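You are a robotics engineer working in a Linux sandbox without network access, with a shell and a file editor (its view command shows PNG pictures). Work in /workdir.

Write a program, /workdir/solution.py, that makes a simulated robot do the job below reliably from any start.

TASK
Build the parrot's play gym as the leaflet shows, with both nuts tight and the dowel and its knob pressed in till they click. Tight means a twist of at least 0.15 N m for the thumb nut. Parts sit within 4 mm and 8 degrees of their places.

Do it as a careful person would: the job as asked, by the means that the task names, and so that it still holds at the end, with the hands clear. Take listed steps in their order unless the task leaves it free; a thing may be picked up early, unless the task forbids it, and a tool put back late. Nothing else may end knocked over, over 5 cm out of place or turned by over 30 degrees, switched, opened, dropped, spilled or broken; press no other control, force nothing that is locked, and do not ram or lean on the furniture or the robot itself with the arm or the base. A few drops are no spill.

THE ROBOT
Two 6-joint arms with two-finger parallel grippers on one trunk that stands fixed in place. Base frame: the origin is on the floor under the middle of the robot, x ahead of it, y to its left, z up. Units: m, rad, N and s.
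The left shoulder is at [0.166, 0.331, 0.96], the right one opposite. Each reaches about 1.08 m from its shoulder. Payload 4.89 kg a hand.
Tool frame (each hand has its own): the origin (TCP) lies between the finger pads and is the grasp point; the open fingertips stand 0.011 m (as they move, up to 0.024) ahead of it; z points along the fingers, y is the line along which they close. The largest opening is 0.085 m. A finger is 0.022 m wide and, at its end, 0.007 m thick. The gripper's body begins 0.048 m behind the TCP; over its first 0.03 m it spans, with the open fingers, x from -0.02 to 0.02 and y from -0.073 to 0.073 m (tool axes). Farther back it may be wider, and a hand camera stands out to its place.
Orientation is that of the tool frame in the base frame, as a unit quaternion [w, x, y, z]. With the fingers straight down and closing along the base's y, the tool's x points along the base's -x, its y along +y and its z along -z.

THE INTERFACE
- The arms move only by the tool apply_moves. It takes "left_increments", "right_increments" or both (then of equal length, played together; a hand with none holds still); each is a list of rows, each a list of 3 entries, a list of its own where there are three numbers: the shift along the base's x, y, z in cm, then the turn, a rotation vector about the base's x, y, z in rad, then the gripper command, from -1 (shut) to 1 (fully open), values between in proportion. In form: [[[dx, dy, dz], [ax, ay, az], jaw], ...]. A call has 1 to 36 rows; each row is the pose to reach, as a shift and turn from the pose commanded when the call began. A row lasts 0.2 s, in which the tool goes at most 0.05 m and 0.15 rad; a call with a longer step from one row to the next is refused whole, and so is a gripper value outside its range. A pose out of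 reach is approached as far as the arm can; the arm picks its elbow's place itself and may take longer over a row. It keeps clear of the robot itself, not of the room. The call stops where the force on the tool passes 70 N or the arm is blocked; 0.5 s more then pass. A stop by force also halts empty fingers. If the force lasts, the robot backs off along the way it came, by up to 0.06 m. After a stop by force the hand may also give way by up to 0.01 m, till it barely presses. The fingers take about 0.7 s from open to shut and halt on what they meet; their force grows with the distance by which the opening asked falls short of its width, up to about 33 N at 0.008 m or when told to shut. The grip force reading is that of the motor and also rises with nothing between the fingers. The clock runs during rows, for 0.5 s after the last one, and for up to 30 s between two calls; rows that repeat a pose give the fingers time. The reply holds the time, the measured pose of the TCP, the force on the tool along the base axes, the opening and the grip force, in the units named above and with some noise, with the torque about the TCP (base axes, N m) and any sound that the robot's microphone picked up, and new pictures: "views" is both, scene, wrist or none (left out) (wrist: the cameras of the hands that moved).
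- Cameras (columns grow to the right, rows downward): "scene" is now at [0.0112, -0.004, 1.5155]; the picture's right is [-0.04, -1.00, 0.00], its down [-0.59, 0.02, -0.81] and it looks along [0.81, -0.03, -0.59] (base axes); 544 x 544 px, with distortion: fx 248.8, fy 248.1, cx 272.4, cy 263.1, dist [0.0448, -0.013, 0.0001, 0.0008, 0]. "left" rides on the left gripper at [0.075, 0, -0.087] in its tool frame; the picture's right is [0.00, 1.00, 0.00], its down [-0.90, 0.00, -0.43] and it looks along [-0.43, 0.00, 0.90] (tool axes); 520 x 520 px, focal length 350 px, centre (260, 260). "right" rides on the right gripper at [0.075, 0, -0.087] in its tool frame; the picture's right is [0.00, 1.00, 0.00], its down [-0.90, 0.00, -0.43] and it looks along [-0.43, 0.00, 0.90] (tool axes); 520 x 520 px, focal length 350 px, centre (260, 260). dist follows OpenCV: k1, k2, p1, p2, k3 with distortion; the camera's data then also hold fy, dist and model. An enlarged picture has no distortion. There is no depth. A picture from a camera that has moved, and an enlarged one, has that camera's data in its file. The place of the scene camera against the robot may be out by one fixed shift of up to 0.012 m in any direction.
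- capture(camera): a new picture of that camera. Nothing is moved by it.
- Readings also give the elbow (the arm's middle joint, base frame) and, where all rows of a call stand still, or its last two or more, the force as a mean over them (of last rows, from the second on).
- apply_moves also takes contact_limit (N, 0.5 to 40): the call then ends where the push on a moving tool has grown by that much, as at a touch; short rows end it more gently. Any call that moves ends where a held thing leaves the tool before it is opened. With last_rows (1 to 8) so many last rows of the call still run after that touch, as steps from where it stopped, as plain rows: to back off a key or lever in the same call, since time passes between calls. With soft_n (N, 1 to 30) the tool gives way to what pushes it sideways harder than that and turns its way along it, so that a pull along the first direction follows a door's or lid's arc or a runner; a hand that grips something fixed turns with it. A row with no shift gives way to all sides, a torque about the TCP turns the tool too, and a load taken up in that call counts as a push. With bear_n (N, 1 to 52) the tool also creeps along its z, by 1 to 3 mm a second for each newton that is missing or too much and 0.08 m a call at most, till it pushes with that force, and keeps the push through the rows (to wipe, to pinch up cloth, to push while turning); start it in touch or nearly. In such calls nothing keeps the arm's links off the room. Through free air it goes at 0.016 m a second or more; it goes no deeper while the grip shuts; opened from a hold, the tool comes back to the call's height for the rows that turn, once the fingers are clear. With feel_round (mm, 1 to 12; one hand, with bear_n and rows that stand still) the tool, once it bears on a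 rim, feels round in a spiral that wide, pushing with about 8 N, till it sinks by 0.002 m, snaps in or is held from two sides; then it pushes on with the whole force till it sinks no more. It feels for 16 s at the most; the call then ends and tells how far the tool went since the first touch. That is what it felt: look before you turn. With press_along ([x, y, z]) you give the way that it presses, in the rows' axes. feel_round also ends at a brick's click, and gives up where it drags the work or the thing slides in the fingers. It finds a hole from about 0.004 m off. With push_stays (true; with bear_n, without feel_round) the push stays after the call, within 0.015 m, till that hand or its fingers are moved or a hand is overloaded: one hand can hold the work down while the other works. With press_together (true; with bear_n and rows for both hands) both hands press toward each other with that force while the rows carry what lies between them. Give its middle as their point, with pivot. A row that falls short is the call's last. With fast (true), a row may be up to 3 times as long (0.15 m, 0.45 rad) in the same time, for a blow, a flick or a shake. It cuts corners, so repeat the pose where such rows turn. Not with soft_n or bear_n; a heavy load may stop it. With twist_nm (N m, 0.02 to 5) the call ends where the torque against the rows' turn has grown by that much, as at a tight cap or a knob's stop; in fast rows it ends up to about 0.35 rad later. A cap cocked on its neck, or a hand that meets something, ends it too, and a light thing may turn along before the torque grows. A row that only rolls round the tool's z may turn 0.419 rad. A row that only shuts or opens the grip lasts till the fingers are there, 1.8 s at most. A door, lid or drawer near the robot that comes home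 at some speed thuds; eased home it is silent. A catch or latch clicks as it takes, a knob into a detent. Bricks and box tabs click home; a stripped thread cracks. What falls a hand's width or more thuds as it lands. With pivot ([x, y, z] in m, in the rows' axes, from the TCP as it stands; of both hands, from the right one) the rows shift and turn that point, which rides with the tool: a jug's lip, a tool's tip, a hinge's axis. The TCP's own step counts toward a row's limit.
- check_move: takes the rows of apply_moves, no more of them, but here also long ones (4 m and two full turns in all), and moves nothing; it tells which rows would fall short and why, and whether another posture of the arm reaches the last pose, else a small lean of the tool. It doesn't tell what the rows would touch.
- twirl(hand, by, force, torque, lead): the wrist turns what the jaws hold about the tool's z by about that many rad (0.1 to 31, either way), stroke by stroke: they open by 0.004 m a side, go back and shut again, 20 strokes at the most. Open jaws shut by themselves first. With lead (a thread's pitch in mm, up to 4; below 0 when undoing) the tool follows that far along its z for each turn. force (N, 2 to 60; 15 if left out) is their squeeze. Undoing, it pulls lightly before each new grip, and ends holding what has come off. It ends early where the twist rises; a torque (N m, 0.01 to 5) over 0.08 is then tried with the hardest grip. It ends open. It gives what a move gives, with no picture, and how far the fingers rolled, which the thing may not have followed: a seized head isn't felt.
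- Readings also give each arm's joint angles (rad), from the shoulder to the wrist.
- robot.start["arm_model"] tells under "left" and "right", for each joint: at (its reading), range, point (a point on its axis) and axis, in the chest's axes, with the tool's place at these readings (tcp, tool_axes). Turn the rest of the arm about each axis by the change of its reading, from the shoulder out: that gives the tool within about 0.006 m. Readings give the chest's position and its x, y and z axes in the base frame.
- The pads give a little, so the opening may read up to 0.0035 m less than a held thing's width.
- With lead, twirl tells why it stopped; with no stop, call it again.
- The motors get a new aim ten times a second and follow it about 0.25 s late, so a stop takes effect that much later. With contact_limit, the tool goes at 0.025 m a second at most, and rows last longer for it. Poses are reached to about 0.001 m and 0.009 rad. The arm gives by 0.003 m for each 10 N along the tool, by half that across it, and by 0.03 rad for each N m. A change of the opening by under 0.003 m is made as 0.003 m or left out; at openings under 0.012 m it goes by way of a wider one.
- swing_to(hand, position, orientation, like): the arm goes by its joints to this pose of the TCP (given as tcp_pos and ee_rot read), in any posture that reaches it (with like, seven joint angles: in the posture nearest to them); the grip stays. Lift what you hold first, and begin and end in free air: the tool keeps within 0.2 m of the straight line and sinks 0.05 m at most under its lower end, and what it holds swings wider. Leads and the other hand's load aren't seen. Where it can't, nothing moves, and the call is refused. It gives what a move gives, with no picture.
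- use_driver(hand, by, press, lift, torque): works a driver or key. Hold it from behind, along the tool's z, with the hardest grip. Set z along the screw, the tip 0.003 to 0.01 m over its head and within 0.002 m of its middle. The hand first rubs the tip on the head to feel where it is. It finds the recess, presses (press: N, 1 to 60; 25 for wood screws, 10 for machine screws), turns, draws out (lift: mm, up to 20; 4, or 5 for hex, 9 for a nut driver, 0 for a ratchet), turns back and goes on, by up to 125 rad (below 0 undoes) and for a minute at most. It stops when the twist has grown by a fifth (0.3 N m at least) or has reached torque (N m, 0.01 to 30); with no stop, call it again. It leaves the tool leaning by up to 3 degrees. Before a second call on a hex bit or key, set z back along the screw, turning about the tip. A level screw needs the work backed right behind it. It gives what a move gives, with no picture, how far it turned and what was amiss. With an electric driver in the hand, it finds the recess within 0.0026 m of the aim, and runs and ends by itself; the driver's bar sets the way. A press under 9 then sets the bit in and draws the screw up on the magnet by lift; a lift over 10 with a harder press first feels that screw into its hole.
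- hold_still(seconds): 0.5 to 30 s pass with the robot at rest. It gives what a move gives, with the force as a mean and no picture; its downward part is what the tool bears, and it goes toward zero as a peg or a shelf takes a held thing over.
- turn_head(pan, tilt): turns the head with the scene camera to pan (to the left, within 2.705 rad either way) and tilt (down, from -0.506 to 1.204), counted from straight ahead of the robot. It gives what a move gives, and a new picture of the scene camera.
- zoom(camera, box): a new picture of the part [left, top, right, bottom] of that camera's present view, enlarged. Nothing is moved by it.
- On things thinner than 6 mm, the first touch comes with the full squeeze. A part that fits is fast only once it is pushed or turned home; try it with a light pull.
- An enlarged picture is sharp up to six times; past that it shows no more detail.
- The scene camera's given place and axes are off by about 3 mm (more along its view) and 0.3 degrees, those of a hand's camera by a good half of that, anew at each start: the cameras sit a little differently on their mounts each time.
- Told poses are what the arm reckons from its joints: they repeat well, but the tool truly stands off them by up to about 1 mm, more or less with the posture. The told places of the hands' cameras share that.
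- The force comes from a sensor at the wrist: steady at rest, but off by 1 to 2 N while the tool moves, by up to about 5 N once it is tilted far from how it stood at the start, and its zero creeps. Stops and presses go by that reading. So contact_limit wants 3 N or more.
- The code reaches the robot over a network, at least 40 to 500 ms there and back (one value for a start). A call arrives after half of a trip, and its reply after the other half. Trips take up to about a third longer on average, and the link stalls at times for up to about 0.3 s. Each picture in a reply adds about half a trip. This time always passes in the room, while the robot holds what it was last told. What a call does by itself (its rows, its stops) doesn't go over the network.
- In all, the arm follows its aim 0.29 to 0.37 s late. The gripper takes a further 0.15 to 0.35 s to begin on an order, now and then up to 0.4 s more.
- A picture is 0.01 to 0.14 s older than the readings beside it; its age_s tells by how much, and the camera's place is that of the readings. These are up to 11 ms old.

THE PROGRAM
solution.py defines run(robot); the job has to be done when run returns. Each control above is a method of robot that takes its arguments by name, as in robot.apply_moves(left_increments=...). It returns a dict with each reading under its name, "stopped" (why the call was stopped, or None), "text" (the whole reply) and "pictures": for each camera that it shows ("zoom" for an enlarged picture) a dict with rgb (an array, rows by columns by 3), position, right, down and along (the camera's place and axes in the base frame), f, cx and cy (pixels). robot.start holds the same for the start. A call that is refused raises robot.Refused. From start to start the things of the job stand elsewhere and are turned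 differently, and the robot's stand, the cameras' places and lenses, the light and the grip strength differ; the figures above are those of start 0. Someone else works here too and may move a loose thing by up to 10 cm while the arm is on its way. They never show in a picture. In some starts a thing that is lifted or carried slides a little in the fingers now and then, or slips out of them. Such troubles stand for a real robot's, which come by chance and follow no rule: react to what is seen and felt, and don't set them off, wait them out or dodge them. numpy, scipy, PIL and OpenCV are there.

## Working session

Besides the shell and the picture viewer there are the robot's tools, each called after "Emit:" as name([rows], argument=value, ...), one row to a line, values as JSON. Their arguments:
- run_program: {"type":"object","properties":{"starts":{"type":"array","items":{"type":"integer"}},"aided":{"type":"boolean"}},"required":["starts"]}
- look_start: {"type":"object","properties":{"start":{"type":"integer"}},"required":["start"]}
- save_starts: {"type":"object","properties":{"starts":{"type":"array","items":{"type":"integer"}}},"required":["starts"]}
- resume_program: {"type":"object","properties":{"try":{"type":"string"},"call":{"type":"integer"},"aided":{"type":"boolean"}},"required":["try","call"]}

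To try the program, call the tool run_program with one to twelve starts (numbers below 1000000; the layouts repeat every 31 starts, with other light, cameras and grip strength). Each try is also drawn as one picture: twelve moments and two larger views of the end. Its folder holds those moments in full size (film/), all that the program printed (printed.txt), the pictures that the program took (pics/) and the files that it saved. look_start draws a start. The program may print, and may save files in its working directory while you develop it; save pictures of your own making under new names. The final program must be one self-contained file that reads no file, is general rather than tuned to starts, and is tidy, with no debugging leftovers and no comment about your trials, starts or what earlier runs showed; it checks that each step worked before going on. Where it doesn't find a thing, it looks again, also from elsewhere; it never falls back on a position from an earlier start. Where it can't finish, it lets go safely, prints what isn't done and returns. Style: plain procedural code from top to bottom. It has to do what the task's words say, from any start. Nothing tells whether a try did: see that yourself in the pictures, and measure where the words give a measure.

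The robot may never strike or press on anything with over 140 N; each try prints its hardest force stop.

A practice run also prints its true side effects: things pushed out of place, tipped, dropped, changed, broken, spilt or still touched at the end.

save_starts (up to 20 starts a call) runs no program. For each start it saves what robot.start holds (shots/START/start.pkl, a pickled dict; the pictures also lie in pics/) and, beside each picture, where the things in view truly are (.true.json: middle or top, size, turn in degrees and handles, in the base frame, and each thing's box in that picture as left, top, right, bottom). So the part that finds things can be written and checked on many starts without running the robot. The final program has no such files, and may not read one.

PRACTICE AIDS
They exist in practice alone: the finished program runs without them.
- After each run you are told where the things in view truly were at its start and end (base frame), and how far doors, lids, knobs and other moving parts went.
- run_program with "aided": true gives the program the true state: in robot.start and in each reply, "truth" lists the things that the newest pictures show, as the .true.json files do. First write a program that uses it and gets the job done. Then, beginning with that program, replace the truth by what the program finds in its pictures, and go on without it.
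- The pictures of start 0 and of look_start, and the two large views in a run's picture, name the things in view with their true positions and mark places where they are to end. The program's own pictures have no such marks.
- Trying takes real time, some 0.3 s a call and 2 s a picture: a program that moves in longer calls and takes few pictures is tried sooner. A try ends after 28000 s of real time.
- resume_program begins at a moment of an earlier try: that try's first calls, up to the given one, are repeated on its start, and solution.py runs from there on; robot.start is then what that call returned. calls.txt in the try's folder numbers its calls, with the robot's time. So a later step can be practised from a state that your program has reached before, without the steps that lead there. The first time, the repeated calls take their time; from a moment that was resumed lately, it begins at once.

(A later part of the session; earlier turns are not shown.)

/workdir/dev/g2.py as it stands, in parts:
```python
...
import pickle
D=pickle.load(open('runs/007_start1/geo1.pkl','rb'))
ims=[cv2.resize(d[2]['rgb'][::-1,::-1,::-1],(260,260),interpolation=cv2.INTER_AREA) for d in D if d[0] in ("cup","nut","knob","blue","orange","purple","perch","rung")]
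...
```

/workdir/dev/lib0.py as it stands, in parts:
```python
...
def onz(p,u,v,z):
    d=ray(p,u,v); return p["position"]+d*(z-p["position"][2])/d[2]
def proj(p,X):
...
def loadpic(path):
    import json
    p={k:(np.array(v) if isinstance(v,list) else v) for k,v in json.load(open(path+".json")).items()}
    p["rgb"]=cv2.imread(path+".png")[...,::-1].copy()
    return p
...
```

View /workdir/dev/a.png

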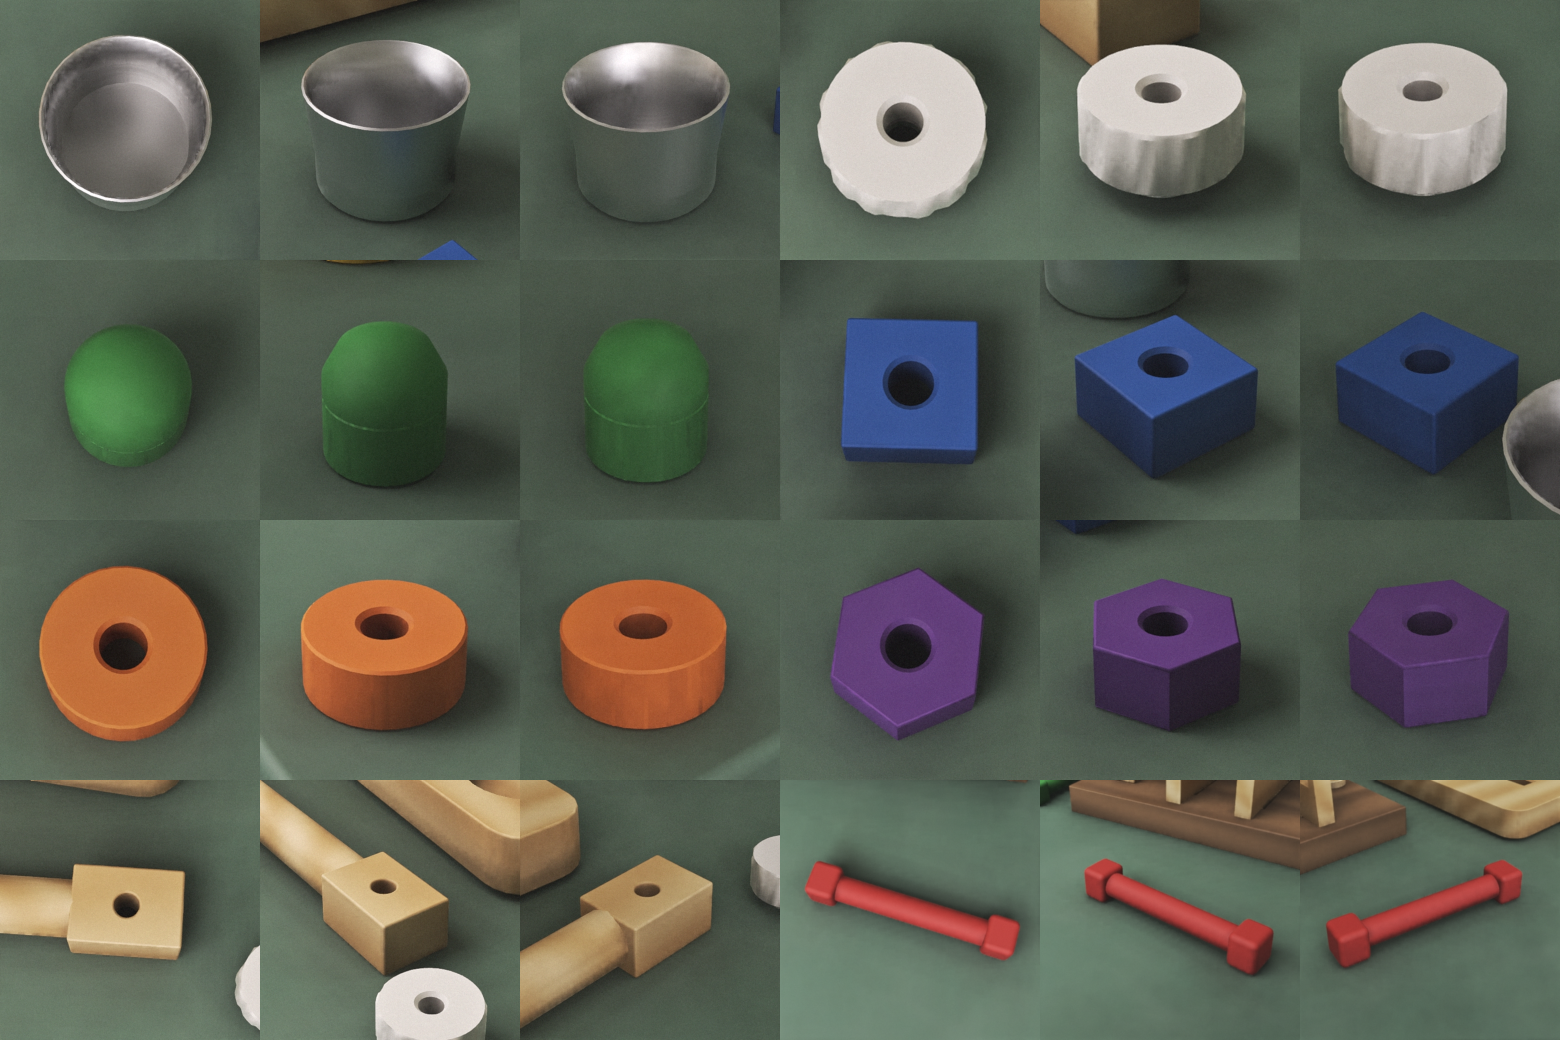

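View /workdir/dev/b.png

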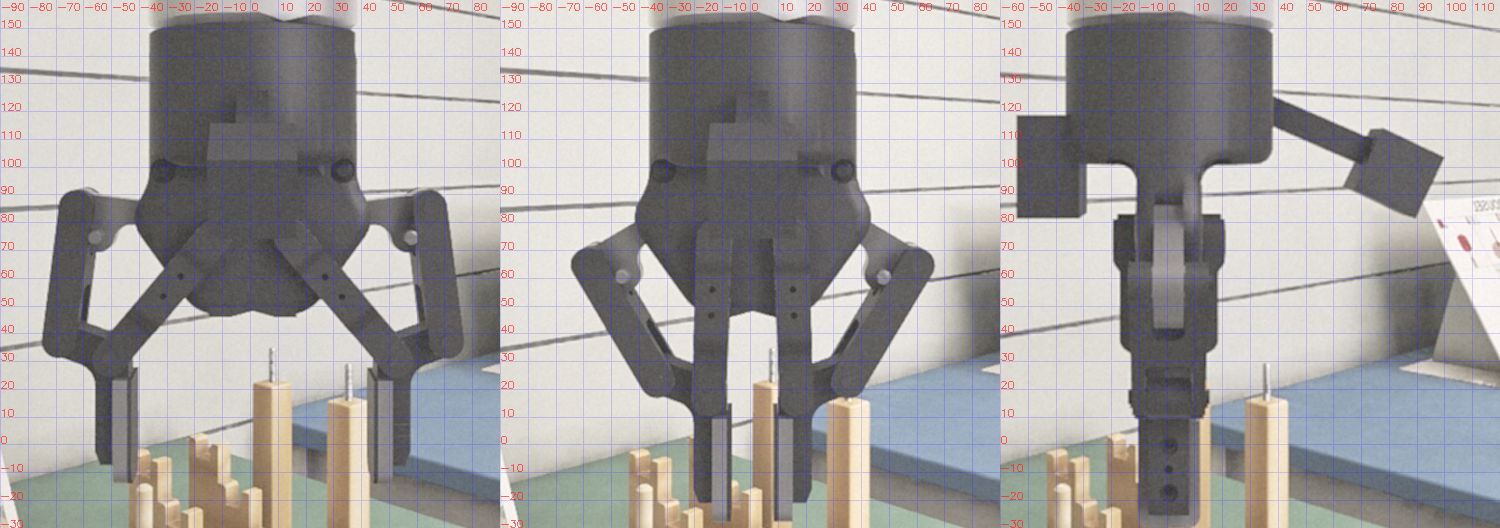

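```bash
cd /workdir; mkdir -p src; cat > src/10_geometry.py <<'EOF'
# ---------------------------------------------------------------- poses and solids

def unit(v):
    v = np.asarray(v, float)
    return v / np.maximum(np.linalg.norm(v, axis=-1, keepdims=True), 1e-12)


def pose(xyz=(0, 0, 0), turn=(0, 0, 0)):
    """A 4x4 pose from a place and a rotation vector."""
    T = np.eye(4)
    T[:3, :3] = Rotation.from_rotvec(turn).as_matrix()
    T[:3, 3] = xyz
    return T


def spin(axis, degrees):
    return pose(turn=np.radians(degrees) * np.asarray(axis, float))


def inverse(T):
    out = np.eye(4)
    out[:3, :3] = T[:3, :3].T
    out[:3, 3] = -T[:3, :3].T @ T[:3, 3]
    return out


def apply(T, points):
    return np.asarray(points, float) @ T[:3, :3].T + T[:3, 3]


def shifted(T, shift):
    return pose(shift) @ T


def turned(T, turn, about):
    """The pose T turned by a rotation vector about a point."""
    return pose(about, turn) @ pose(-np.asarray(about)) @ T


def turn_between(A, B):
    return Rotation.from_matrix(B[:3, :3] @ A[:3, :3].T).as_rotvec()


def heading(T):
    return np.degrees(np.arctan2(T[1, 0], T[0, 0]))


def lean(T):
    return np.degrees(np.arccos(np.clip(T[2, 2], -1, 1)))


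def box(x, y, z):
    return np.array(list(itertools.product(x, y, z)), float)


def lathe(profile, sides=32):
    """Corners of a round solid about z, from (radius, height) pairs."""
    a = np.arange(sides) * 2 * np.pi / sides
    return np.vstack([np.c_[r * np.cos(a), r * np.sin(a), np.full(sides, z)] for r, z in profile])


def rod_y(radius, y):
    return lathe([(radius, y[0]), (radius, y[1])])[:, [0, 2, 1]]


def slab(outline, span, order):
    """Corners of a flat outline drawn out over a span; order maps (a, b, span) to x, y, z."""
    return np.array([(a, b, c) for a, b in outline for c in span], float)[:, order]


def rounded(x, y, z, radius):
    """A box whose edges are rounded, as its core and the radius."""
    return box(*[(lo + radius, hi - radius) for lo, hi in (x, y, z)]), radius


def along(a, b, spacing):
    count = max(1, int(round(np.linalg.norm(b - a) / spacing)))
    return a + (b - a) * ((np.arange(count) + 0.5) / count)[:, None]


def mouth(outline, z, chamfer, up=1):
    """Edge samples of a hole's mouth with this outline (anticlockwise, mm) in a face at height z."""
    rows, top = [], np.array([0, 0, up], float)
    ring = np.c_[outline, np.full(len(outline), z)]
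    for a, b in zip(ring, np.roll(ring, -1, 0)):
        inward = np.cross([0, 0, 1], unit(b - a))
        slope = unit(top + inward)
        for p in along(a, b, 2.5):
            rows.append([*(p - chamfer * top), *unit(b - a), *slope, *slope, 0, 0, -1])
            rows.append([*(p - chamfer * inward), *unit(b - a), *top, *slope, 1, 0, -1])
    return rows


def circle(x, y, radius, sides=24):
    return lathe([(radius / np.cos(np.pi / sides), 0)], sides)[:, :2] + [x, y]


def oblong(x, y, dx, dy):
    return np.array([(x - dx, y - dy), (x + dx, y - dy), (x + dx, y + dy), (x - dx, y + dy)])


def depth_outside(shape, points):
    """For each point and each convex piece: how far the point lies outside (below 0: inside)."""
    return np.maximum.reduceat(points @ shape["planes"][:, :3].T + shape["planes"][:, 3],
                               shape["starts"], axis=1)


def make_shape(pieces, marks=(), spacing=2.5, mesh=5.0):
    """A shape made of convex pieces (corners in mm): its planes, edge samples and skin points."""
    planes, starts, rows, skin, corners = [], [], list(marks), [], []
    for index, piece in enumerate(pieces):
        points, radius = piece if isinstance(piece, tuple) else (piece, 0.0)
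        hull = ConvexHull(points)
        faces = hull.equations
        starts.append(sum(map(len, planes)))
        planes.append(np.unique(faces.round(5), axis=0) - [0, 0, 0, radius])
        corners.append(points + radius * np.sign(points - points.mean(0)))
        for f, triangle in enumerate(hull.simplices):
            a, b, c = corners[-1][triangle]
            steps = int(max(np.linalg.norm([b - a, c - a, c - b], axis=1)) / mesh) + 1
            i, j = np.triu_indices(steps + 1)
            skin.append(a + np.outer(i, b - a) / steps + np.outer(j - i, c - a) / steps)
            for k, g in enumerate(hull.neighbors[f]):
                bend = faces[f, :3] @ faces[g, :3]
                if g > f and bend < 0.99999:
                    a, b = points[np.delete(triangle, k)]
                    rows += [[*p, *unit(b - a), *faces[f, :3], *faces[g, :3], bend > 0.6, radius, index]
                             for p in along(a, b, spacing)]
    rows, skin = np.array(rows, float), np.vstack(skin)
    skin = skin[np.unique(np.round(skin / (0.6 * mesh)), axis=0, return_index=True)[1]]
    shape = dict(planes=np.vstack(planes) * [1, 1, 1, MM], starts=np.array(starts),
                 corners=[c * MM for c in corners])
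    owner = rows[:, 14].astype(int)
    buried = depth_outside(shape, (rows[:, :3] + rows[:, 13:14] * (rows[:, 6:9] + rows[:, 9:12])) * MM) < 0.2 * MM
    buried[np.arange(len(rows)), owner] = False
    rows = rows[~buried.any(1) | (owner < 0)]
    cloud = np.vstack(shape["corners"])
    middle = (cloud.min(0) + cloud.max(0)) / 2
    shape.update(points=rows[:, :3] * MM, tangent=rows[:, 3:6], face_a=rows[:, 6:9], face_b=rows[:, 9:12],
                 smooth=rows[:, 12] > 0, radius=rows[:, 13] * MM, owner=rows[:, 14].astype(int),
                 skin=np.vstack([skin * MM, cloud]), cloud=cloud, middle=middle,
                 size=np.linalg.norm(cloud - middle, axis=1).max())
    return shape


def hidden(shape, points, eye, owner=None, grow=0.0):
    """Which points the shape hides from the eye (all in the shape's own frame)."""
    normals = shape["planes"][:, :3]
    height = points @ normals.T + shape["planes"][:, 3] - grow
    rate = (eye - points) @ normals.T
    rate[np.abs(rate) < 1e-12] = 1e-12
    cross = -height / rate
    enter = np.maximum.reduceat(np.where(rate < 0, cross, 0.0), shape["starts"], axis=1)
    leave = np.minimum.reduceat(np.where(rate > 0, cross, 1.0), shape["starts"], axis=1)
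    blocked = np.maximum(enter, 0) < np.minimum(leave, 1)
    if owner is not None:
        blocked[(owner[:, None] == np.arange(blocked.shape[1])) | (owner[:, None] == -1) & (leave < 0.03)] = False
    return blocked.any(1)


EOF
cat > src/30_vision.py <<'EOF'
# ---------------------------------------------------------------- fitting shapes to pictures

def project(view, points):
    """Pixels and depths of points."""
    p = (np.asarray(points, float) - view["T"][:3, 3]) @ view["T"][:3, :3]
    depth = np.maximum(p[..., 2], 1e-3)
    return p[..., :2] / depth[..., None] * view["f"] + view["centre"], depth


def on_level(view, pixels, z):
    """Where the rays through these pixels meet the level z."""
    xy = (np.asarray(pixels, float) - view["centre"]) / view["f"]
    rays = np.concatenate([xy, np.ones_like(xy[..., :1])], -1) @ view["T"][:3, :3].T
    return view["T"][:3, 3] + rays * ((z - view["T"][2, 3]) / np.minimum(rays[..., 2], -1e-3))[..., None]


def in_sight(view, points, others, margin=4):
    """Which points lie in the picture with none of the other solids before them."""
    pixels, _ = project(view, points)
    height, width = view["rgb"].shape[:2]
    seen = ((pixels > margin) & (pixels < [width - margin, height - margin])).all(1)
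    eye = view["T"][:3, 3]
    for shape, T, grow in list(others) + view["before"]:
        middle = apply(T, shape["middle"])
        ray = points - eye
        share = np.clip(ray @ (middle - eye) / (ray * ray).sum(1), 0, 1)
        near = seen & (np.linalg.norm(eye + share[:, None] * ray - middle, axis=1) < shape["size"] + grow)
        if near.any():
            back = inverse(T)
            seen[near] = ~hidden(shape, apply(back, points[near]), apply(back, eye), grow=grow)
    return seen


def outline(shape, T, view, others=()):
    """The shape's edges as the view should show them: points, pixels, normals, and which are its rim."""
    eye = apply(inverse(T), view["T"][:3, 3])
    to_eye = unit(eye - shape["points"])
    front_a, front_b = [(shape[face] * to_eye).sum(1) for face in ("face_a", "face_b")]
    rim = (front_a > 0) != (front_b > 0)
    keep = rim | (~shape["smooth"] & (np.minimum(front_a, front_b) > 0.12) & (shape["radius"] == 0))
    across = unit(np.cross(shape["tangent"], to_eye))
    across *= np.where((across * (shape["face_a"] + shape["face_b"])).sum(1) < 0, -1, 1)[:, None]
    keep &= np.abs((shape["tangent"] * to_eye).sum(1)) < 0.97
    points = (shape["points"] + shape["radius"][:, None] * across)[keep]
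    clear = ~hidden(shape, points, eye, shape["owner"][keep], -0.1 * MM)
    points = apply(T, points)
    clear &= in_sight(view, points, others)
    points = points[clear]
    pixels, depth = project(view, points)
    run = unit(project(view, points + 1e-4 * shape["tangent"][keep][clear] @ T[:3, :3].T)[0] - pixels)
    return dict(points=points, pixels=pixels, normals=run[:, ::-1] * [1, -1], scale=view["f"] / depth,
                rim=(rim & (shape["owner"] >= 0))[keep][clear])


def contrast(change, colour):
    """A change of colour as it counts for an edge: shade counts less than hue."""
    level = np.linalg.norm(colour, axis=-1, keepdims=True) + 1e-3
    shade = (change * colour).sum(-1, keepdims=True) * colour / level ** 2
    return (0.5 * shade + 1.6 * (change - shade)) / (level + 40)


def blurred(view, sigma):
    key = ("blur", max(0.7, round(sigma * 2) / 2))
    if key not in view:
        view[key] = cv2.GaussianBlur(view["rgb"].astype(np.float32), (0, 0), key[1])
    return view[key], key[1]


def edge_offsets(view, edges, reach):
    """For each edge sample: how far along its normal (m) the picture's edge lies, and how sure that is."""
    if not len(edges["points"]):
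        return np.zeros(0), np.zeros(0)
    scale = np.median(edges["scale"])
    image, sigma = blurred(view, min(0.2 * reach * scale, 2.5))
    half = max(reach * scale, 2.0)
    steps = np.arange(-int(half * 2) - 3, int(half * 2) + 4) * 0.5
    line = edges["pixels"][:, None] + steps[None, :, None] * edges["normals"][:, None]
    side = (edges["normals"][:, ::-1] * [1, -1])[:, None] * max(1.0, 0.6 * MM * scale)
    profile = sum(cv2.remap(image, (line + k * side).astype(np.float32), None, cv2.INTER_LINEAR,
                            borderMode=cv2.BORDER_REPLICATE) for k in (-1, 0, 1)) / 3
    colour = profile.mean(1, keepdims=True)
    strength = np.linalg.norm(contrast(profile[:, 4:] - profile[:, :-4], colour), axis=2) * np.hypot(sigma, 1.3)
    left, mid, right = strength[:, :-2], strength[:, 1:-1], strength[:, 2:]
    steps = steps[3:-3]
    worth = np.where((mid >= left) & (mid > right), mid, 0) * np.exp(-0.5 * (steps / half) ** 2)
    rows, best = np.arange(len(worth)), worth.argmax(1)
    a, b, c = left[rows, best], mid[rows, best], right[rows, best]
    offset = steps[best] + 0.25 * (a - c) / np.minimum(a - 2 * b + c, -1e-9)
    sure = np.clip((worth[rows, best] - 0.015) / 0.05, 0, 1)
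    return np.where(sure > 0, offset, 0) / edges["scale"], sure


def pixel_rates(view, points, moves, about):
    """How the points' pixels run with each move (a shift and a turn about a point)."""
    start = project(view, points)[0]
    return np.stack([project(view, points + 1e-5 * (move[:3] + np.cross(move[3:], points - about)))[0] - start
                     for move in moves], -1) / 1e-5


def moved(T, moves, amounts, about):
    total = amounts @ moves
    return shifted(turned(T, total[3:], about), total[:3])


def refine(shape, T, views, moves, others=(), trust=None, reaches=(2.0, 1.2, 0.7, 0.5)):
    """Slide the shape along the moves till its edges lie on the pictures'.

    trust gives, for each move, how far (m or rad) the first pose is expected to be out.
    Returns the pose, the share of its edges that were found, and how many were looked for."""
    about, amounts, start = apply(T, shape["middle"]), np.zeros(len(moves)), T
    trust = np.full(len(moves), 0.2) if trust is None else np.asarray(trust)
    for reach in reaches:
        rates, offsets, sure, slack = [], [], [], []
        for view in views:
            edges = outline(shape, T, view, others)
            found = edge_offsets(view, edges, reach * MM)
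            rates.append(np.einsum("ni,nik->nk", edges["normals"] / edges["scale"][:, None],
                                   pixel_rates(view, edges["points"], moves, about)))
            offsets.append(found[0])
            sure.append(found[1] * np.where(edges["rim"], 1, 0.7))
            slack.append(np.maximum(0.35 * reach * MM, 0.7 / edges["scale"]))
        rates, offsets, sure, slack = map(np.concatenate, (rates, offsets, sure, slack))
        if len(offsets) < 8:
            return T, 0.0, len(offsets)
        step = np.zeros(len(moves))
        for _ in range(6):
            weight = sure / (1 + ((offsets - rates @ step) / slack) ** 2) ** 2 / (0.8 * MM) ** 2
            step = np.linalg.solve(rates.T @ (weight[:, None] * rates) + np.diag(trust ** -2.0),
                                   rates.T @ (weight * offsets) - amounts / trust ** 2)
        amounts += step
        T = moved(start, moves, amounts, about)
    hits = (sure > 0.2) & (np.abs(offsets - rates @ step) < np.maximum(0.5 * MM, 1.5 * slack))
    return T, hits.mean(), len(hits)


def edge_maps(view, sigma):
    """How strongly each pixel looks like an edge, for eight directions."""
    key = ("edges", max(1.0, round(sigma * 2) / 2))
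    if key not in view:
        image, fine = blurred(view, 0.5 * key[1])
        gx, gy = [contrast(cv2.Sobel(image, -1, k, 1 - k) / 4, image) * np.hypot(fine, 1.3) for k in (1, 0)]
        xx, xy, yy = (gx * gx).sum(2), (gx * gy).sum(2), (gy * gy).sum(2)
        angles = np.arange(8) * np.pi / 8
        power = [np.sqrt(np.abs(np.cos(a) ** 2 * xx + np.sin(2 * a) * xy + np.sin(a) ** 2 * yy)) for a in angles]
        view[key] = np.array([cv2.GaussianBlur(np.clip((power[k] - 1.5 * power[k - 4]) / 0.09, 0, 1)
                                               .astype(np.float32), (0, 0), 0.6 * key[1]) for k in range(8)])
    return view[key]


def search(shape, guesses, view, moves, spans, step, others=(), keep=3):
    """The best poses among the guesses, each tried on a grid of moves (spans and step in m)."""
    levers = [1.0 if np.any(move[:3]) else shape["size"] for move in moves]
    axes = [np.arange(-np.ceil(s / step), np.ceil(s / step) + 1) * step / l for s, l in zip(spans, levers)]
    grid = np.stack(np.meshgrid(*axes, indexing="ij"), -1).reshape(-1, len(moves))
    results = []
    for T in guesses:
        edges = outline(shape, T, view, others)
        if len(edges["points"]) < 8:
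            continue
        few = np.linspace(0, len(edges["points"]) - 1, min(len(edges["points"]), 160)).astype(int)
        about = apply(T, shape["middle"])
        maps = edge_maps(view, step * view["f"] / project(view, about)[1])
        rates = pixel_rates(view, edges["points"][few], moves, about).astype(np.float32)
        spots = (edges["pixels"][few, :, None] + 0.5 + rates @ grid.T.astype(np.float32)).astype(int)
        way = np.round(np.arctan2(*edges["normals"][few].T[::-1]) * 8 / np.pi).astype(int) % 8
        score = maps[way[:, None], spots[:, 1].clip(0, maps.shape[1] - 1),
                     spots[:, 0].clip(0, maps.shape[2] - 1)].sum(0) / (len(few) + 10)
        results.append((score.max(), moved(T, moves, grid[score.argmax()], about)))
    return [T for _, T in sorted(results, key=lambda r: -r[0])[:keep]]


EOF
cat > dev/head.py <<'EOF'
import itertools
import cv2
import numpy as np
from scipy.optimize import least_squares
from scipy.spatial import ConvexHull
from scipy.spatial.transform import Rotation
MM=0.001
EOF
cat > dev/geofit.py <<'EOF'
import pickle, sys
for f in ('dev/head.py','src/10_geometry.py','src/30_vision.py'): exec(open(f).read())
from scipy.spatial import cKDTree
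def mkview(p,cal=np.eye(4)):
    T=np.eye(4); T[:3,:3]=Rotation.from_matrix(np.c_[p['right'],p['down'],p['along']]).as_matrix(); T[:3,3]=p['position']
    return dict(T=T@cal,f=p['f'],centre=np.array([p['cx'],p['cy']])-0.5,rgb=p['rgb'],before=[])
def draw(view,items,flip=True,size=None):
    im=view['rgb'][...,::-1].copy()
    for sh,T in items:
        e=outline(sh,T,view,[(s,t,0) for s,t in items if t is not T])
        o,s=edge_offsets(view,e,0.0006)
        for p,oo,ss in zip(e['pixels'],o,s):
            cv2.circle(im,tuple(np.round(p*16).astype(int)),14,(0,0,255) if ss<0.2 else (255,0,0),-1,cv2.LINE_AA,4)
    if flip: im=im[::-1,::-1].copy()
    return cv2.resize(im,(size,size),interpolation=cv2.INTER_AREA) if size else im
E=np.eye(6)
def corr(build,par,Ts,views,reach):
    return
def b_base(p):
    cx,cy,r=p['bx']-p['br'],p['by']-p['br'],p['br']
    a=np.radians(np.arange(0,91,15))
    ol=[(sx*(cx+r*np.cos(t)),sy*(cy+r*np.sin(t))) for sx in(-1,1) for sy in(-1,1) for t in a]
    m=[]
    for s in(1,-1): m+=mouth(oblong(p['px'],s*p['py'],p['pw'],p['pw']),25,p['ch'])
    for y in(p['s1'],p['s2']): m+=mouth(oblong(p['sx'],y,p['sl'],p['sw']),25,p['ch'])
    m+=mouth(circle(p['dx'],p['dy'],p['dr']),25,p['ch'])
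    for x in (p['c1'],p['c2']): m+=mouth(circle(x,p['cy'],p['cr'],48),25,p['ch'])
    return make_shape([slab(ol,(0,25),[0,1,2])],m,mesh=50)
def bundle(build,par,free,groups,cal,calfree,nuis,reaches=(2,1,0.6,0.5),moves=(0,1,5)):
    """groups: list of [T, [(hand,pic)], others]"""
    par=dict(par); nv=sum(len(g[1]) for g in groups); shift=np.zeros((nv,3)); hands=sorted(calfree)
    def unpack(x):
        p=dict(par); i=0
        for k in free: p[k]=par[k]+x[i]; i+=1
        Ts=[]
        for g in groups:
            d=np.zeros(6); d[list(moves)]=x[i:i+len(moves)]; i+=len(moves)
            Ts.append(moved(g[0],E,d*[MM,MM,MM,.01,.01,.01],g[0][:3,3]))
        c=dict(cal)
        for h in hands: c[h]=cal[h]@pose(x[i:i+3]*MM,x[i+3:i+6]*.003); i+=6
        return p,Ts,c,shift+x[i:].reshape(nv,3)*MM
    for reach in reaches:
        n=len(free)+len(moves)*len(groups)+6*len(hands)+3*nv
        cache={}
        def allviews(x):
            p,Ts,c,sh=unpack(x); key=tuple(p.values())
            if key not in cache: cache[key]=build(p)
            k=0
            for g,T in zip(groups,Ts):
                for h,pic in g[1]:
                    v=mkview(pic,c[h]); v['T'][:3,3]+=sh[k]; k+=1
                    yield cache[key],T,v,g[2]
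        obs=[]
        for sh,T,v,oth in allviews(np.zeros(n)):
            e=outline(sh,T,v,oth); o,s=edge_offsets(v,e,reach*MM); k=s>0.3
            obs.append((e['pixels'][k]+(o*e['scale'])[k,None]*e['normals'][k],e['pixels'][k],e['normals'][k],s[k]))
        def res(x):
            r=[]
            for (sh,T,v,oth),(q,q0,nn,s) in zip(allviews(x),obs):
                e=outline(sh,T,v); sc=np.median(e['scale'])*MM
                f=lambda P,N: np.c_[P/sc,3*(N[:,0]**2-N[:,1]**2),6*N[:,0]*N[:,1]]
                i=cKDTree(f(e['pixels'],e['normals'])).query(f(q0,nn))[1]
                N=e['normals'][i]*np.sign((e['normals'][i]*nn).sum(1))[:,None]
                r.append(((q-e['pixels'][i])*N).sum(1)/e['scale'][i]/MM*s)
            return np.concatenate(r)
        r0=res(np.zeros(n)); J=[]
        for j in range(n):
            d=(res(np.eye(n)[j]*0.004)-r0)/0.004; d[np.abs(d)>6]=0; J.append(d)
        J=np.array(J).T
        pri=np.r_[np.full(n-3*nv,0.003),np.full(3*nv,(0.5/nuis)**2)]; x0=np.r_[np.zeros(n-3*nv),shift.ravel()/MM]
        x=np.zeros(n)
        for _ in range(8):
            w=1/(1+((r0+J@x)/(0.3*reach))**2)**2
            x=-np.linalg.solve(J.T@(w[:,None]*J)+np.diag(pri),J.T@(w*r0)+pri*x0)
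        par,Ts,cal,shift=unpack(x)
        for g,T in zip(groups,Ts): g[0]=T
    print('n',len(r0),'mad',np.median(np.abs(r0+J@x)).round(3),{k:round(float(par[k]),2) for k in free})
    return par,cal,shift
if __name__=='__main__':
    np.set_printoptions(precision=2,suppress=True,linewidth=150)
    D=pickle.load(open('runs/007_start1/geo1.pkl','rb'))
    par=dict(bx=100,by=160,br=14,px=67,py=135,pw=8.5,ch=1.3,s1=108,s2=42,sx=-28,sl=40.4,sw=6.4,dx=-40,dy=-38,dr=5,c1=5,c2=-61,cy=-117,cr=21.5)
    sh=b_base(par); T0=pose([0.847,0.06,0.74],[0,0,np.radians(1)])
    V=[(d[1],d[2]) for d in D if d[0]=='base']
    for h,p in V:
        v=mkview(p); T=search(sh,[T0],v,E[[0,1,5]],[.008,.008,.004],.001)[0]
        T,q,n=refine(sh,T,[v],E[[0,1,2,5]]); print(h,T[:3,3]*1000,round(heading(T),2),round(q,2),n)
    cal=dict(left=np.eye(4),right=np.eye(4)); G=[[T0,V,[]]]
    par,cal,s=bundle(b_base,par,[],G,cal,['left','right'],0.1,reaches=(5,4,3,2,1),moves=(0,1,2,5))
    par,cal,s=bundle(b_base,par,[k for k in par if k not in('by',)],G,cal,['left','right'],0.1,moves=(0,1,2,5))
    print(G[0][0][:3,3]*1000,heading(G[0][0])); print(s*1000)
    for h in cal: print(h,cal[h][:3,3]*1000,np.degrees(turn_between(np.eye(4),cal[h])))
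    pickle.dump((cal,G[0][0]),open('dev/cal1.pkl','wb'))
    sh=b_base(par); cv2.imwrite('dev/a.png',np.hstack([draw(mkview(p,cal[h]),[(sh,G[0][0])]) for h,p in V[0:9:4]]))
EOF
time python3 dev/geofit.py
```

```text
right [847.23  60.85 737.6 ] 0.62 0.79 852
right [846.26  61.17 738.03] 0.57 0.9 743
right [845.79  59.94 738.68] 0.58 0.85 694
right [846.83  59.53 738.39] 0.59 0.9 720
left [845.66  60.33 741.16] 0.51 0.82 857
left [845.73  60.96 741.76] 0.55 0.86 769
left [846.24  60.43 742.3 ] 0.55 0.87 705
left [845.49  59.9  741.89] 0.52 0.89 720
left [844.79  59.57 740.77] 0.52 0.71 845
n 6637 mad 0.161 {}
n 6832 mad 0.119 {'bx': 100.06, 'br': 15.51, 'px': 67.89, 'py': 134.93, 'pw': 8.05, 'ch': 1.41, 's1': 108.16, 's2': 42.13, 'sx': -27.2, 'sl': 40.27, 'sw': 6.29, 'dx': -40.22, 'dy': -37.67, 'dr': 5.15, 'c1': 5.83, 'c2': -62.12, 'cy': -117.67, 'cr': 22.57}
[846.15  60.01 739.39] 0.879328040314131
[[-0.05 -0.06  0.05]
 [ 0.05 -0.06 -0.  ]
 [-0.01 -0.12 -0.09]
 [-0.2  -0.05 -0.05]
 [ 0.11 -0.04  0.1 ]
 [ 0.01  0.09 -0.03]
 [-0.11  0.07 -0.05]
 [ 0.12  0.05 -0.01]
 [ 0.08  0.12  0.07]]
left [-0.19  0.44  2.57] [ 0.15  0.08 -0.31]
right [-1.12  1.01 -0.97] [ 0.08  0.13 -0.21]
real	0m9.660s
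user	0m10.455s
sys	0m0.292s
```

```bash
cd /workdir; cat > dev/geofit2.py <<'EOF'
import sys; sys.path.insert(0,'dev')
from geofit import *
np.set_printoptions(precision=2,suppress=True,linewidth=150)
D=pickle.load(open('runs/007_start1/geo1.pkl','rb')); cal,Tb=pickle.load(open('dev/cal1.pkl','rb'))
B={}
def holes(p,h): return mouth(circle(0,0,p['hr']),h,p['ch'])
B['cup']=(lambda p: make_shape([lathe([(p['r0']-.5,0),(p['r0'],.5),(p['r0'],p['h0'])],48),lathe([(p['r0'],p['h0']),(p['r1'],p['h'])],48)],mesh=50),dict(r0=22,h0=18,r1=25,h=36),[0.818,-0.195],0)
B['nut']=(lambda p: make_shape([lathe([(p['r0'],0),(p['r0'],p['h0'])]),lathe([(p['r'],p['h0']),(p['r'],p['h']-p['b']),(p['r']-p['b'],p['h'])])],holes(p,p['h']),mesh=50),dict(r0=8,h0=4,r=14,h=16,b=0.7,hr=3.2,ch=1),[0.693,-0.14],0)
B['knob']=(lambda p: make_shape([lathe([(p['r'],0),(p['r'],p['h0']),(p['r1'],p['h1']),(p['r2'],p['h'])])],mesh=50),dict(r=12,h0=17,r1=9,h1=23.5,r2=4,h=26),[0.899,-0.419],0)
B['blue']=(lambda p: make_shape([box((-p['r'],p['r']),(-p['r'],p['r']),(0,p['h']))],holes(p,p['h']),mesh=50),dict(r=16,h=18,hr=5.7,ch=1.5),[0.796,-0.262],8)
B['orange']=(lambda p: make_shape([lathe([(p['r']-.8,0),(p['r'],.8),(p['r'],p['h']-.8),(p['r']-.8,p['h'])])],holes(p,p['h']),mesh=50),dict(r=19,h=16,hr=5.7,ch=1.5),[0.647,-0.276],8)
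B['purple']=(lambda p: make_shape([lathe([(p['r'],0),(p['r'],p['h'])],6)],holes(p,p['h']),mesh=50),dict(r=20,h=18,hr=5.7,ch=1.5),[0.77,-0.358],63)
B['perch']=(lambda p: make_shape([rod_y(p['r'],(-p['y0'],p['y0']))+[0,0,p['h']/2]]+[box((-p['w'],p['w']),sorted((s*p['y0'],s*p['y1'])),(0,p['h'])) for s in(1,-1)],sum([mouth(circle(0,s*135,p['hr'],16),p['h'],p['ch']) for s in (1,-1)],[]),mesh=50),dict(r=9,y0=118,y1=152,w=12,h=18,hr=3.6,ch=0.3),[0.694,0.045],6)
B['rung']=(lambda p: make_shape([rod_y(p['r'],(-p['y0'],p['y0']))+[0,0,p['w']]]+[rounded((-p['w'],p['w']),sorted((s*p['y0'],s*p['y1'])),(0,2*p['w']),p['b']) for s in(1,-1)],mesh=50),dict(r=6.5,y0=40,y1=56.5,w=9.5,b=2.5),[0.717,0.32],-8)
ims=[]
for k,(b,par,xy,yaw) in B.items():
    V=[(d[1],d[2]) for d in D if d[0]==k]
    T=pose([*xy,0.7394],[0,0,np.radians(yaw)])
    T,q,n=refine(b(par),T,[mkview(p,cal[h]) for h,p in V],E[[0,1,5]],trust=[.003,.003,.02],reaches=(3,2,2,1))
    G=[[T,V,[]]]; print(k,round(q,2),end=' ')
    par,_,s=bundle(b,par,[x for x in par if x not in('r0' if k=='nut' else '',)],G,cal,[],0.05,reaches=(1.5,1,.6,.5))
    print('   ',G[0][0][:3,3]*1000,round(heading(G[0][0]),1),np.abs(s).max().round(5))
    ims.append(draw(mkview(V[1][1],cal[V[1][0]]),[(b(par),G[0][0])],size=340))
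def ladder_pieces(p):
    P=[box((-p['tl'],p['tl']),(-6,6),(-12,0))]
    for k in range(4):
        x=-48+32*k; top=p['top']+p['rise']*k; w=p['nw']; c=p['c']
        P.append(box((x-16,64),(-6,6),(0 if k==0 else top-p['rise']-p['nd'],top-p['nd'])) if 0 else box((x-16,x+16),(-6,6),(0,top-p['nd'])))
        for s in(1,-1):
            P.append(slab([(x+s*16,top-p['nd']),(x+s*w,top-p['nd']),(x+s*w,top-c),(x+s*(w+c),top),(x+s*16,top)],(-6,6),[0,2,1]))
    return P
def b_rack(p):
    P=[box((p['x0'],p['x1']),(p['y0'],p['y1']),(0,p['h']))]
    for y in (p['l1'],p['l2']): P+=[q+[p['lx'],y,p['h']] for q in ladder_pieces(p)]
    for x in (p['p1'],p['p2']):
        a,r=rounded((-11,11),(-11,11),(0,p['ph']),p['pb']); o=[x,p['py'],p['h']]
        P+=[(a+o,r),lathe([(p['sr'],p['ph']),(p['sr'],p['sh']-1),(p['sr']-1,p['sh'])],16)+o]
    o=[p['dx'],p['dy'],p['h']]
    P+=[lathe([(p['cr'],0),(p['cr'],p['ch'])])+o,lathe([(p['dr'],p['ch']),(p['dr'],p['dh']-1.5),(p['dr']-1.5,p['dh'])],24)+o]
    return make_shape(P,mesh=100)
par=dict(x0=-75,x1=75,y0=-105,y1=95,h=21,tl=40,top=43,rise=25,nw=7,c=2,nd=13,l1=12,l2=-42,lx=0,p1=-37.5,p2=37.5,py=67.5,ph=148,pb=1.5,sr=3,sh=177,dx=0,dy=-84,cr=10,ch=5,dr=5,dh=120)
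V=[(d[1],d[2]) for d in D if d[0]=='rack']
T=pose([0.884,0.366,0.7394],[0,0,np.radians(1)])
G=[[T,V,[]]]
par,_,s=bundle(b_rack,par,['x0','x1','y0','y1'],G,cal,[],0.05,reaches=(8,6,4,3))
par,_,s=bundle(b_rack,par,[k for k in par if k not in('tl','lx','l1')],G,cal,[],0.05,reaches=(3,2,1.5,1,.6))
print('   ',G[0][0][:3,3]*1000,round(heading(G[0][0]),1),np.abs(s).max().round(5))
cv2.imwrite('dev/a.png',np.hstack([np.vstack([np.hstack(ims[:4]),np.hstack(ims[4:])])]+[draw(mkview(V[2][1],cal['left']),[(b_rack(par),G[0][0])],size=680)]))
EOF
time python3 dev/geofit2.py
```

```text
cup 0.86 n 229 mad 0.078 {'r0': 21.83, 'h0': 12.08, 'r1': 25.01, 'h': 36.39}
    [ 817.39 -194.77  739.4 ] -3.1 1e-05
nut 0.55 n 199 mad 0.073 {'h0': 5.75, 'r': 13.98, 'h': 17.59, 'b': 0.85, 'hr': 3.3, 'ch': 1.3}
    [ 692.02 -139.79  739.4 ] -2.2 1e-05
knob 0.81 n 134 mad 0.044 {'r': 12.01, 'h0': 18.04, 'r1': 8.92, 'h1': 24.07, 'r2': 4.0, 'h': 26.0}
    [ 898.7  -419.34  739.4 ] -4.2 1e-05
blue 0.93 n 328 mad 0.114 {'r': 15.85, 'h': 17.86, 'hr': 5.46, 'ch': 0.86}
    [ 795.6  -262.57  739.4 ] 8.7 1e-05
orange 0.89 n 198 mad 0.047 {'r': 19.07, 'h': 16.38, 'hr': 5.5, 'ch': 1.36}
    [ 646.43 -275.67  739.4 ] 6.0 1e-05
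purple 0.89 n 306 mad 0.102 {'r': 19.7, 'h': 18.06, 'hr': 5.41, 'ch': 0.89}
    [ 769.04 -358.46  739.4 ] 62.9 1e-05
perch 0.93 n 334 mad 0.104 {'r': 9.01, 'y0': 118.12, 'y1': 151.9, 'w': 11.82, 'h': 17.85, 'hr': 3.82, 'ch': -0.02}
    [692.56  44.6  739.4 ] 6.1 1e-05
rung 0.55 n 330 mad 0.056 {'r': 6.97, 'y0': 40.59, 'y1': 56.46, 'w': 9.42, 'b': 2.98}
    [716.6  319.36 739.4 ] -7.2 1e-05
n 4785 mad 0.372 {'x0': -75.01, 'x1': 74.98, 'y0': -100.16, 'y1': 99.57}
n 4882 mad 0.159 {'x0': -74.88, 'x1': 75.24, 'y0': -100.36, 'y1': 99.68, 'h': 20.94, 'top': 39.63, 'rise': 25.93, 'nw': 7.77, 'c': 1.31, 'nd': 13.16, 'l2': -41.94, 'p1': -34.91, 'p2': 40.13, 'py': 68.01, 'ph': 150.46, 'pb': 1.8, 'sr': 2.9, 'sh': 175.75, 'dx': -0.23, 'dy': -83.9, 'cr': 11.43, 'ch': 6.2, 'dr': 5.16, 'dh': 118.51}
    [882.96 365.26 739.4 ] 1.4 0.00012
real	0m28.610s
user	0m50.402s
sys	0m0.595s
```

View /workdir/dev/a.png

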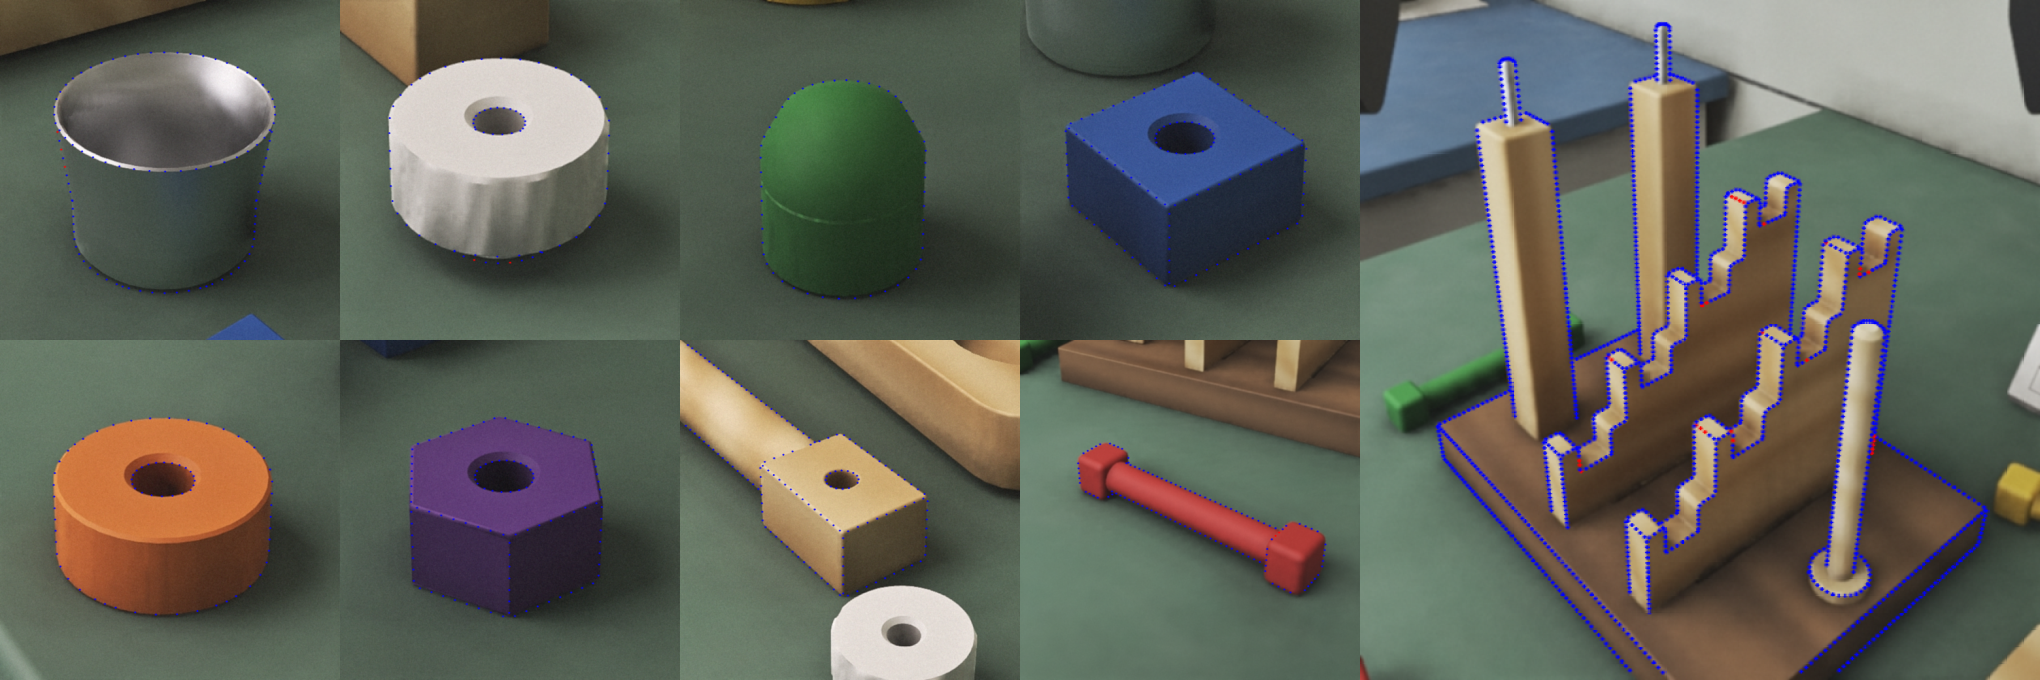

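```bash
cd /workdir; cat > src/20_parts.py <<'EOF'
# ---------------------------------------------------------------- the kit and the hand (mm)
# A part's frame has z up as it is built in, x towards the back of the gym and y to its left.

POST_HOLES = [(68, 135), (68, -135)]
LADDER_SLOTS = [(-27, 108), (-27, 42)]
DOWEL_HOLE = (-40, -38)
CUP_HOLES = [(6, -118), (-62, -118)]
BASE_TOP = 25
NOTCHES = [(-48 + 32 * k, 27 + 26 * k) for k in range(4)]
RACK_PLACES = {"post 1": (-35, 68), "post 2": (40, 68), "side 1": (0, 12), "side 2": (0, -42), "dowel": (0, -84)}
RACK_TOP = 21


def base_shape():
    arc = np.radians(np.arange(0, 91, 15))
    rim = [(sx * (84 + 16 * np.cos(a)), sy * (144 + 16 * np.sin(a))) for sx in (1, -1) for sy in (1, -1) for a in arc]
    holes = ([oblong(x, y, 8.15, 8.15) for x, y in POST_HOLES] + [oblong(x, y, 40.25, 6.25) for x, y in LADDER_SLOTS]
             + [circle(*DOWEL_HOLE, 5.15)] + [circle(x, y, 22.5, 48) for x, y in CUP_HOLES])
    return make_shape([slab(rim, (0, BASE_TOP), [0, 1, 2])],
                      [row for hole in holes for row in mouth(hole, BASE_TOP, 1.4)], mesh=8)


def side_shape():
    pieces = [box((-40, 40), (-6, 6), (-12, 0))]
    for x, z in NOTCHES:
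        pieces.append(box((x - 16, x + 16), (-6, 6), (0, z)))
        for s in (1, -1):
            tooth = [(x + s * a, z + b) for a, b in ((16, 0), (7.4, 0), (7.4, 11), (9.4, 13), (16, 13))]
            pieces.append(slab(tooth, (-6, 6), [0, 2, 1]))
    return make_shape(pieces)


def bored(piece, height):
    ring = circle(0, 0, 5.5)
    return make_shape([piece], mouth(ring, height, 1.3) + mouth(ring, 0, 1.3, -1), spacing=2)


def make_shapes():
    ends = (1, -1)
    bolt_holes = [row for s in ends for z, up in ((18, 1), (0, -1))
                  for row in mouth(circle(0, 135 * s, 3.8, 16), z, 0.05, up)]
    return {
        "base": base_shape(),
        "rack": make_shape([box((-75, 75), (-100, 100), (0, RACK_TOP))], mesh=8),
        "post": make_shape([rounded((-11, 11), (-11, 11), (0, 150), 1.8), box((-8, 8), (-8, 8), (-16, 0)),
                            lathe([(2.9, 150), (2.9, 175), (1.9, 176)], 16)]),
        "perch": make_shape([rod_y(9, (-118, 118)) + [0, 0, 9]]
                            + [box((-12, 12), (118 * s, 152 * s), (0, 18)) for s in ends], bolt_holes),
        "nut": make_shape([lathe([(8, 0), (8, 5)]), lathe([(14, 5), (14, 16.2), (13.2, 17)])],
                          mouth(circle(0, 0, 3.3, 16), 17, 1.3) + mouth(circle(0, 0, 3.3, 16), 0, 1.3, -1)),
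        "side": side_shape(),
        "rung": make_shape([rod_y(7, (-40.5, 40.5))]
                           + [rounded((-9.5, 9.5), sorted((40.5 * s, 56.5 * s)), (-9.5, 9.5), 3) for s in ends],
                           spacing=1.7),
        "dowel": make_shape([lathe([(11.2, 0), (11.2, 6)]), lathe([(5, 6), (5, 117.3), (3.5, 118.8)], 24),
                             lathe([(3.5, -14), (5, -12.5), (5, 0)], 24)]),
        "block": bored(box((-15.9, 15.9), (-15.9, 15.9), (0, 18)), 18),
        "hexagon": bored(lathe([(19.8, 0), (19.8, 18)], 6)[:, [1, 0, 2]], 18),
        "wheel": bored(lathe([(18.2, 0), (19, 0.8), (19, 15.2), (18.2, 16)], 48), 16),
        "knob": make_shape([lathe([(12, 0), (12, 18), (9, 24), (4, 26)])], mouth(circle(0, 0, 5), 0, 1.3, -1), 2),
        "cup": make_shape([lathe([(21.4, 0), (21.9, 0.5), (21.9, 12)], 48), lathe([(21.9, 12), (25, 36)], 48)]),
    }


def reach_of_tips(opening):
    """How far (m) the fingertips stand ahead of the TCP at this opening."""
    return np.sqrt(0.0575 ** 2 - (0.037 - (FULL_OPENING - opening) / 2) ** 2) - 0.033


@functools.lru_cache(maxsize=None)
def hand_shapes(opening_mm):
    """The two pads, and the rest of the hand with its camera, in the tool frame."""
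    y, z = opening_mm / 2, reach_of_tips(opening_mm * MM) / MM
    pads, body = [], []
    for s in (1, -1):
        pads.append(box((-11, 11), (s * y, s * (y + 7)), (z - 37.5, z)))
        body.append(box((-9, 9), (s * (y + 7), s * (y + 13.5)), (z - 40, z - 6)))
        elbow = (60 + 0.17 * opening_mm, -66 - 0.22 * opening_mm)
        lower = slab([(y + 1, z - 38), (y + 14, z - 38), (y + 30, z - 42), (y + 34, z - 50)], (-14, 14), [2, 0, 1])
        upper = slab([(min(y + 1, 7), -78), (y + 1, z - 50), (36, -92), elbow, (elbow[0] - 8, elbow[1] - 8),
                      (y + 34, z - 50)], (-19.5, 19.5), [2, 0, 1])
        body.append(np.vstack([lower, upper]) * [1, s, 1])
    camera = apply(spin([0, 1, 0], -25.5), box((-14, 14), (-16, 16), (-12, 12))) + [80, 0, -98]
    body += [slab([(-20, -47), (20, -47), (-41, -82), (41, -82), (-37, -101), (37, -101)], (-13, 13), [2, 0, 1]),
             lathe([(38, -100), (38, -150)], 12), box((-55, -30), (-20, 20), (-118, -83)), camera,
             slab([(36, -114), (36, -126), (72, -111), (68, -100)], (-7, 7), [0, 2, 1])]
    return make_shape(pads, spacing=1.5, mesh=4), make_shape(body, spacing=50, mesh=8), make_shape(body[:-2], spacing=50, mesh=80)


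EOF
cat > dev/head.py <<'EOF'
import functools
import itertools
import cv2
import numpy as np
from scipy.optimize import least_squares
from scipy.spatial import ConvexHull
from scipy.spatial.transform import Rotation
MM=0.001
FULL_OPENING=0.085
EOF
cat > dev/truth.py <<'EOF'
import json
def truth(s):
    T=json.load(open(f'/workdir/shots/{s%31}/pics/000_scene.true.json'))['things']
    for c in('left','right'):
        for t in json.load(open(f'/workdir/shots/{s%31}/pics/000_{c}.true.json'))['things']:
            if not any(t['name']==u['name'] and t['centre']==u['centre'] for u in T): T.append(t)
    return T
EOF
cat > dev/col1.py <<'EOF'
import sys; sys.path.insert(0,'dev')
from geofit import *
from lib0 import loadpic
from truth import truth
import glob,time
exec(open('src/20_parts.py').read())
np.set_printoptions(precision=2,suppress=True,linewidth=150)
t=time.time(); SH=make_shapes(); print(time.time()-t,{k:(len(s['points']),len(s['skin']),len(s['planes'])) for k,s in SH.items()})
t=time.time(); print([(len(s['points']),len(s['skin']),len(s['planes'])) for s in hand_shapes(40)],time.time()-t)
print([len(truth(s)) for s in range(20)])
ims=[]
for s in [0,2,3,4,5,6,7,8,9,10]:
    fs=sorted(glob.glob(f'runs/005_start{s}/pics/*zoom.png'))[1:]
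    P=[loadpic(f[:-4]) for f in fs]
    ims.append(np.hstack([p['rgb'][120:430] for p in P]))
cv2.imwrite('dev/a.png',cv2.resize(np.vstack(ims[::2])[...,::-1],None,fx=0.8,fy=0.8,interpolation=cv2.INTER_AREA))
EOF
python3 dev/col1.py
```

```text
0.3480517864227295 {'base': (1752, 5055, 30), 'rack': (592, 2488, 6), 'post': (548, 1334, 46), 'perch': (3376, 1911, 46), 'nut': (416, 501, 100), 'side': (603, 2686, 86), 'rung': (1712, 692, 46), 'dowel': (1472, 793, 134), 'block': (260, 376, 6), 'hexagon': (270, 430, 8), 'wheel': (720, 558, 146), 'knob': (656, 385, 98), 'cup': (912, 1168, 148)}
[(360, 696, 12), (136, 2797, 84), (121, 115, 72)] 0.03111577033996582
[16, 16, 16, 16, 16, 16, 16, 16, 16, 16, 16, 16, 16, 16, 16, 16, 16, 16, 16, 16]
```

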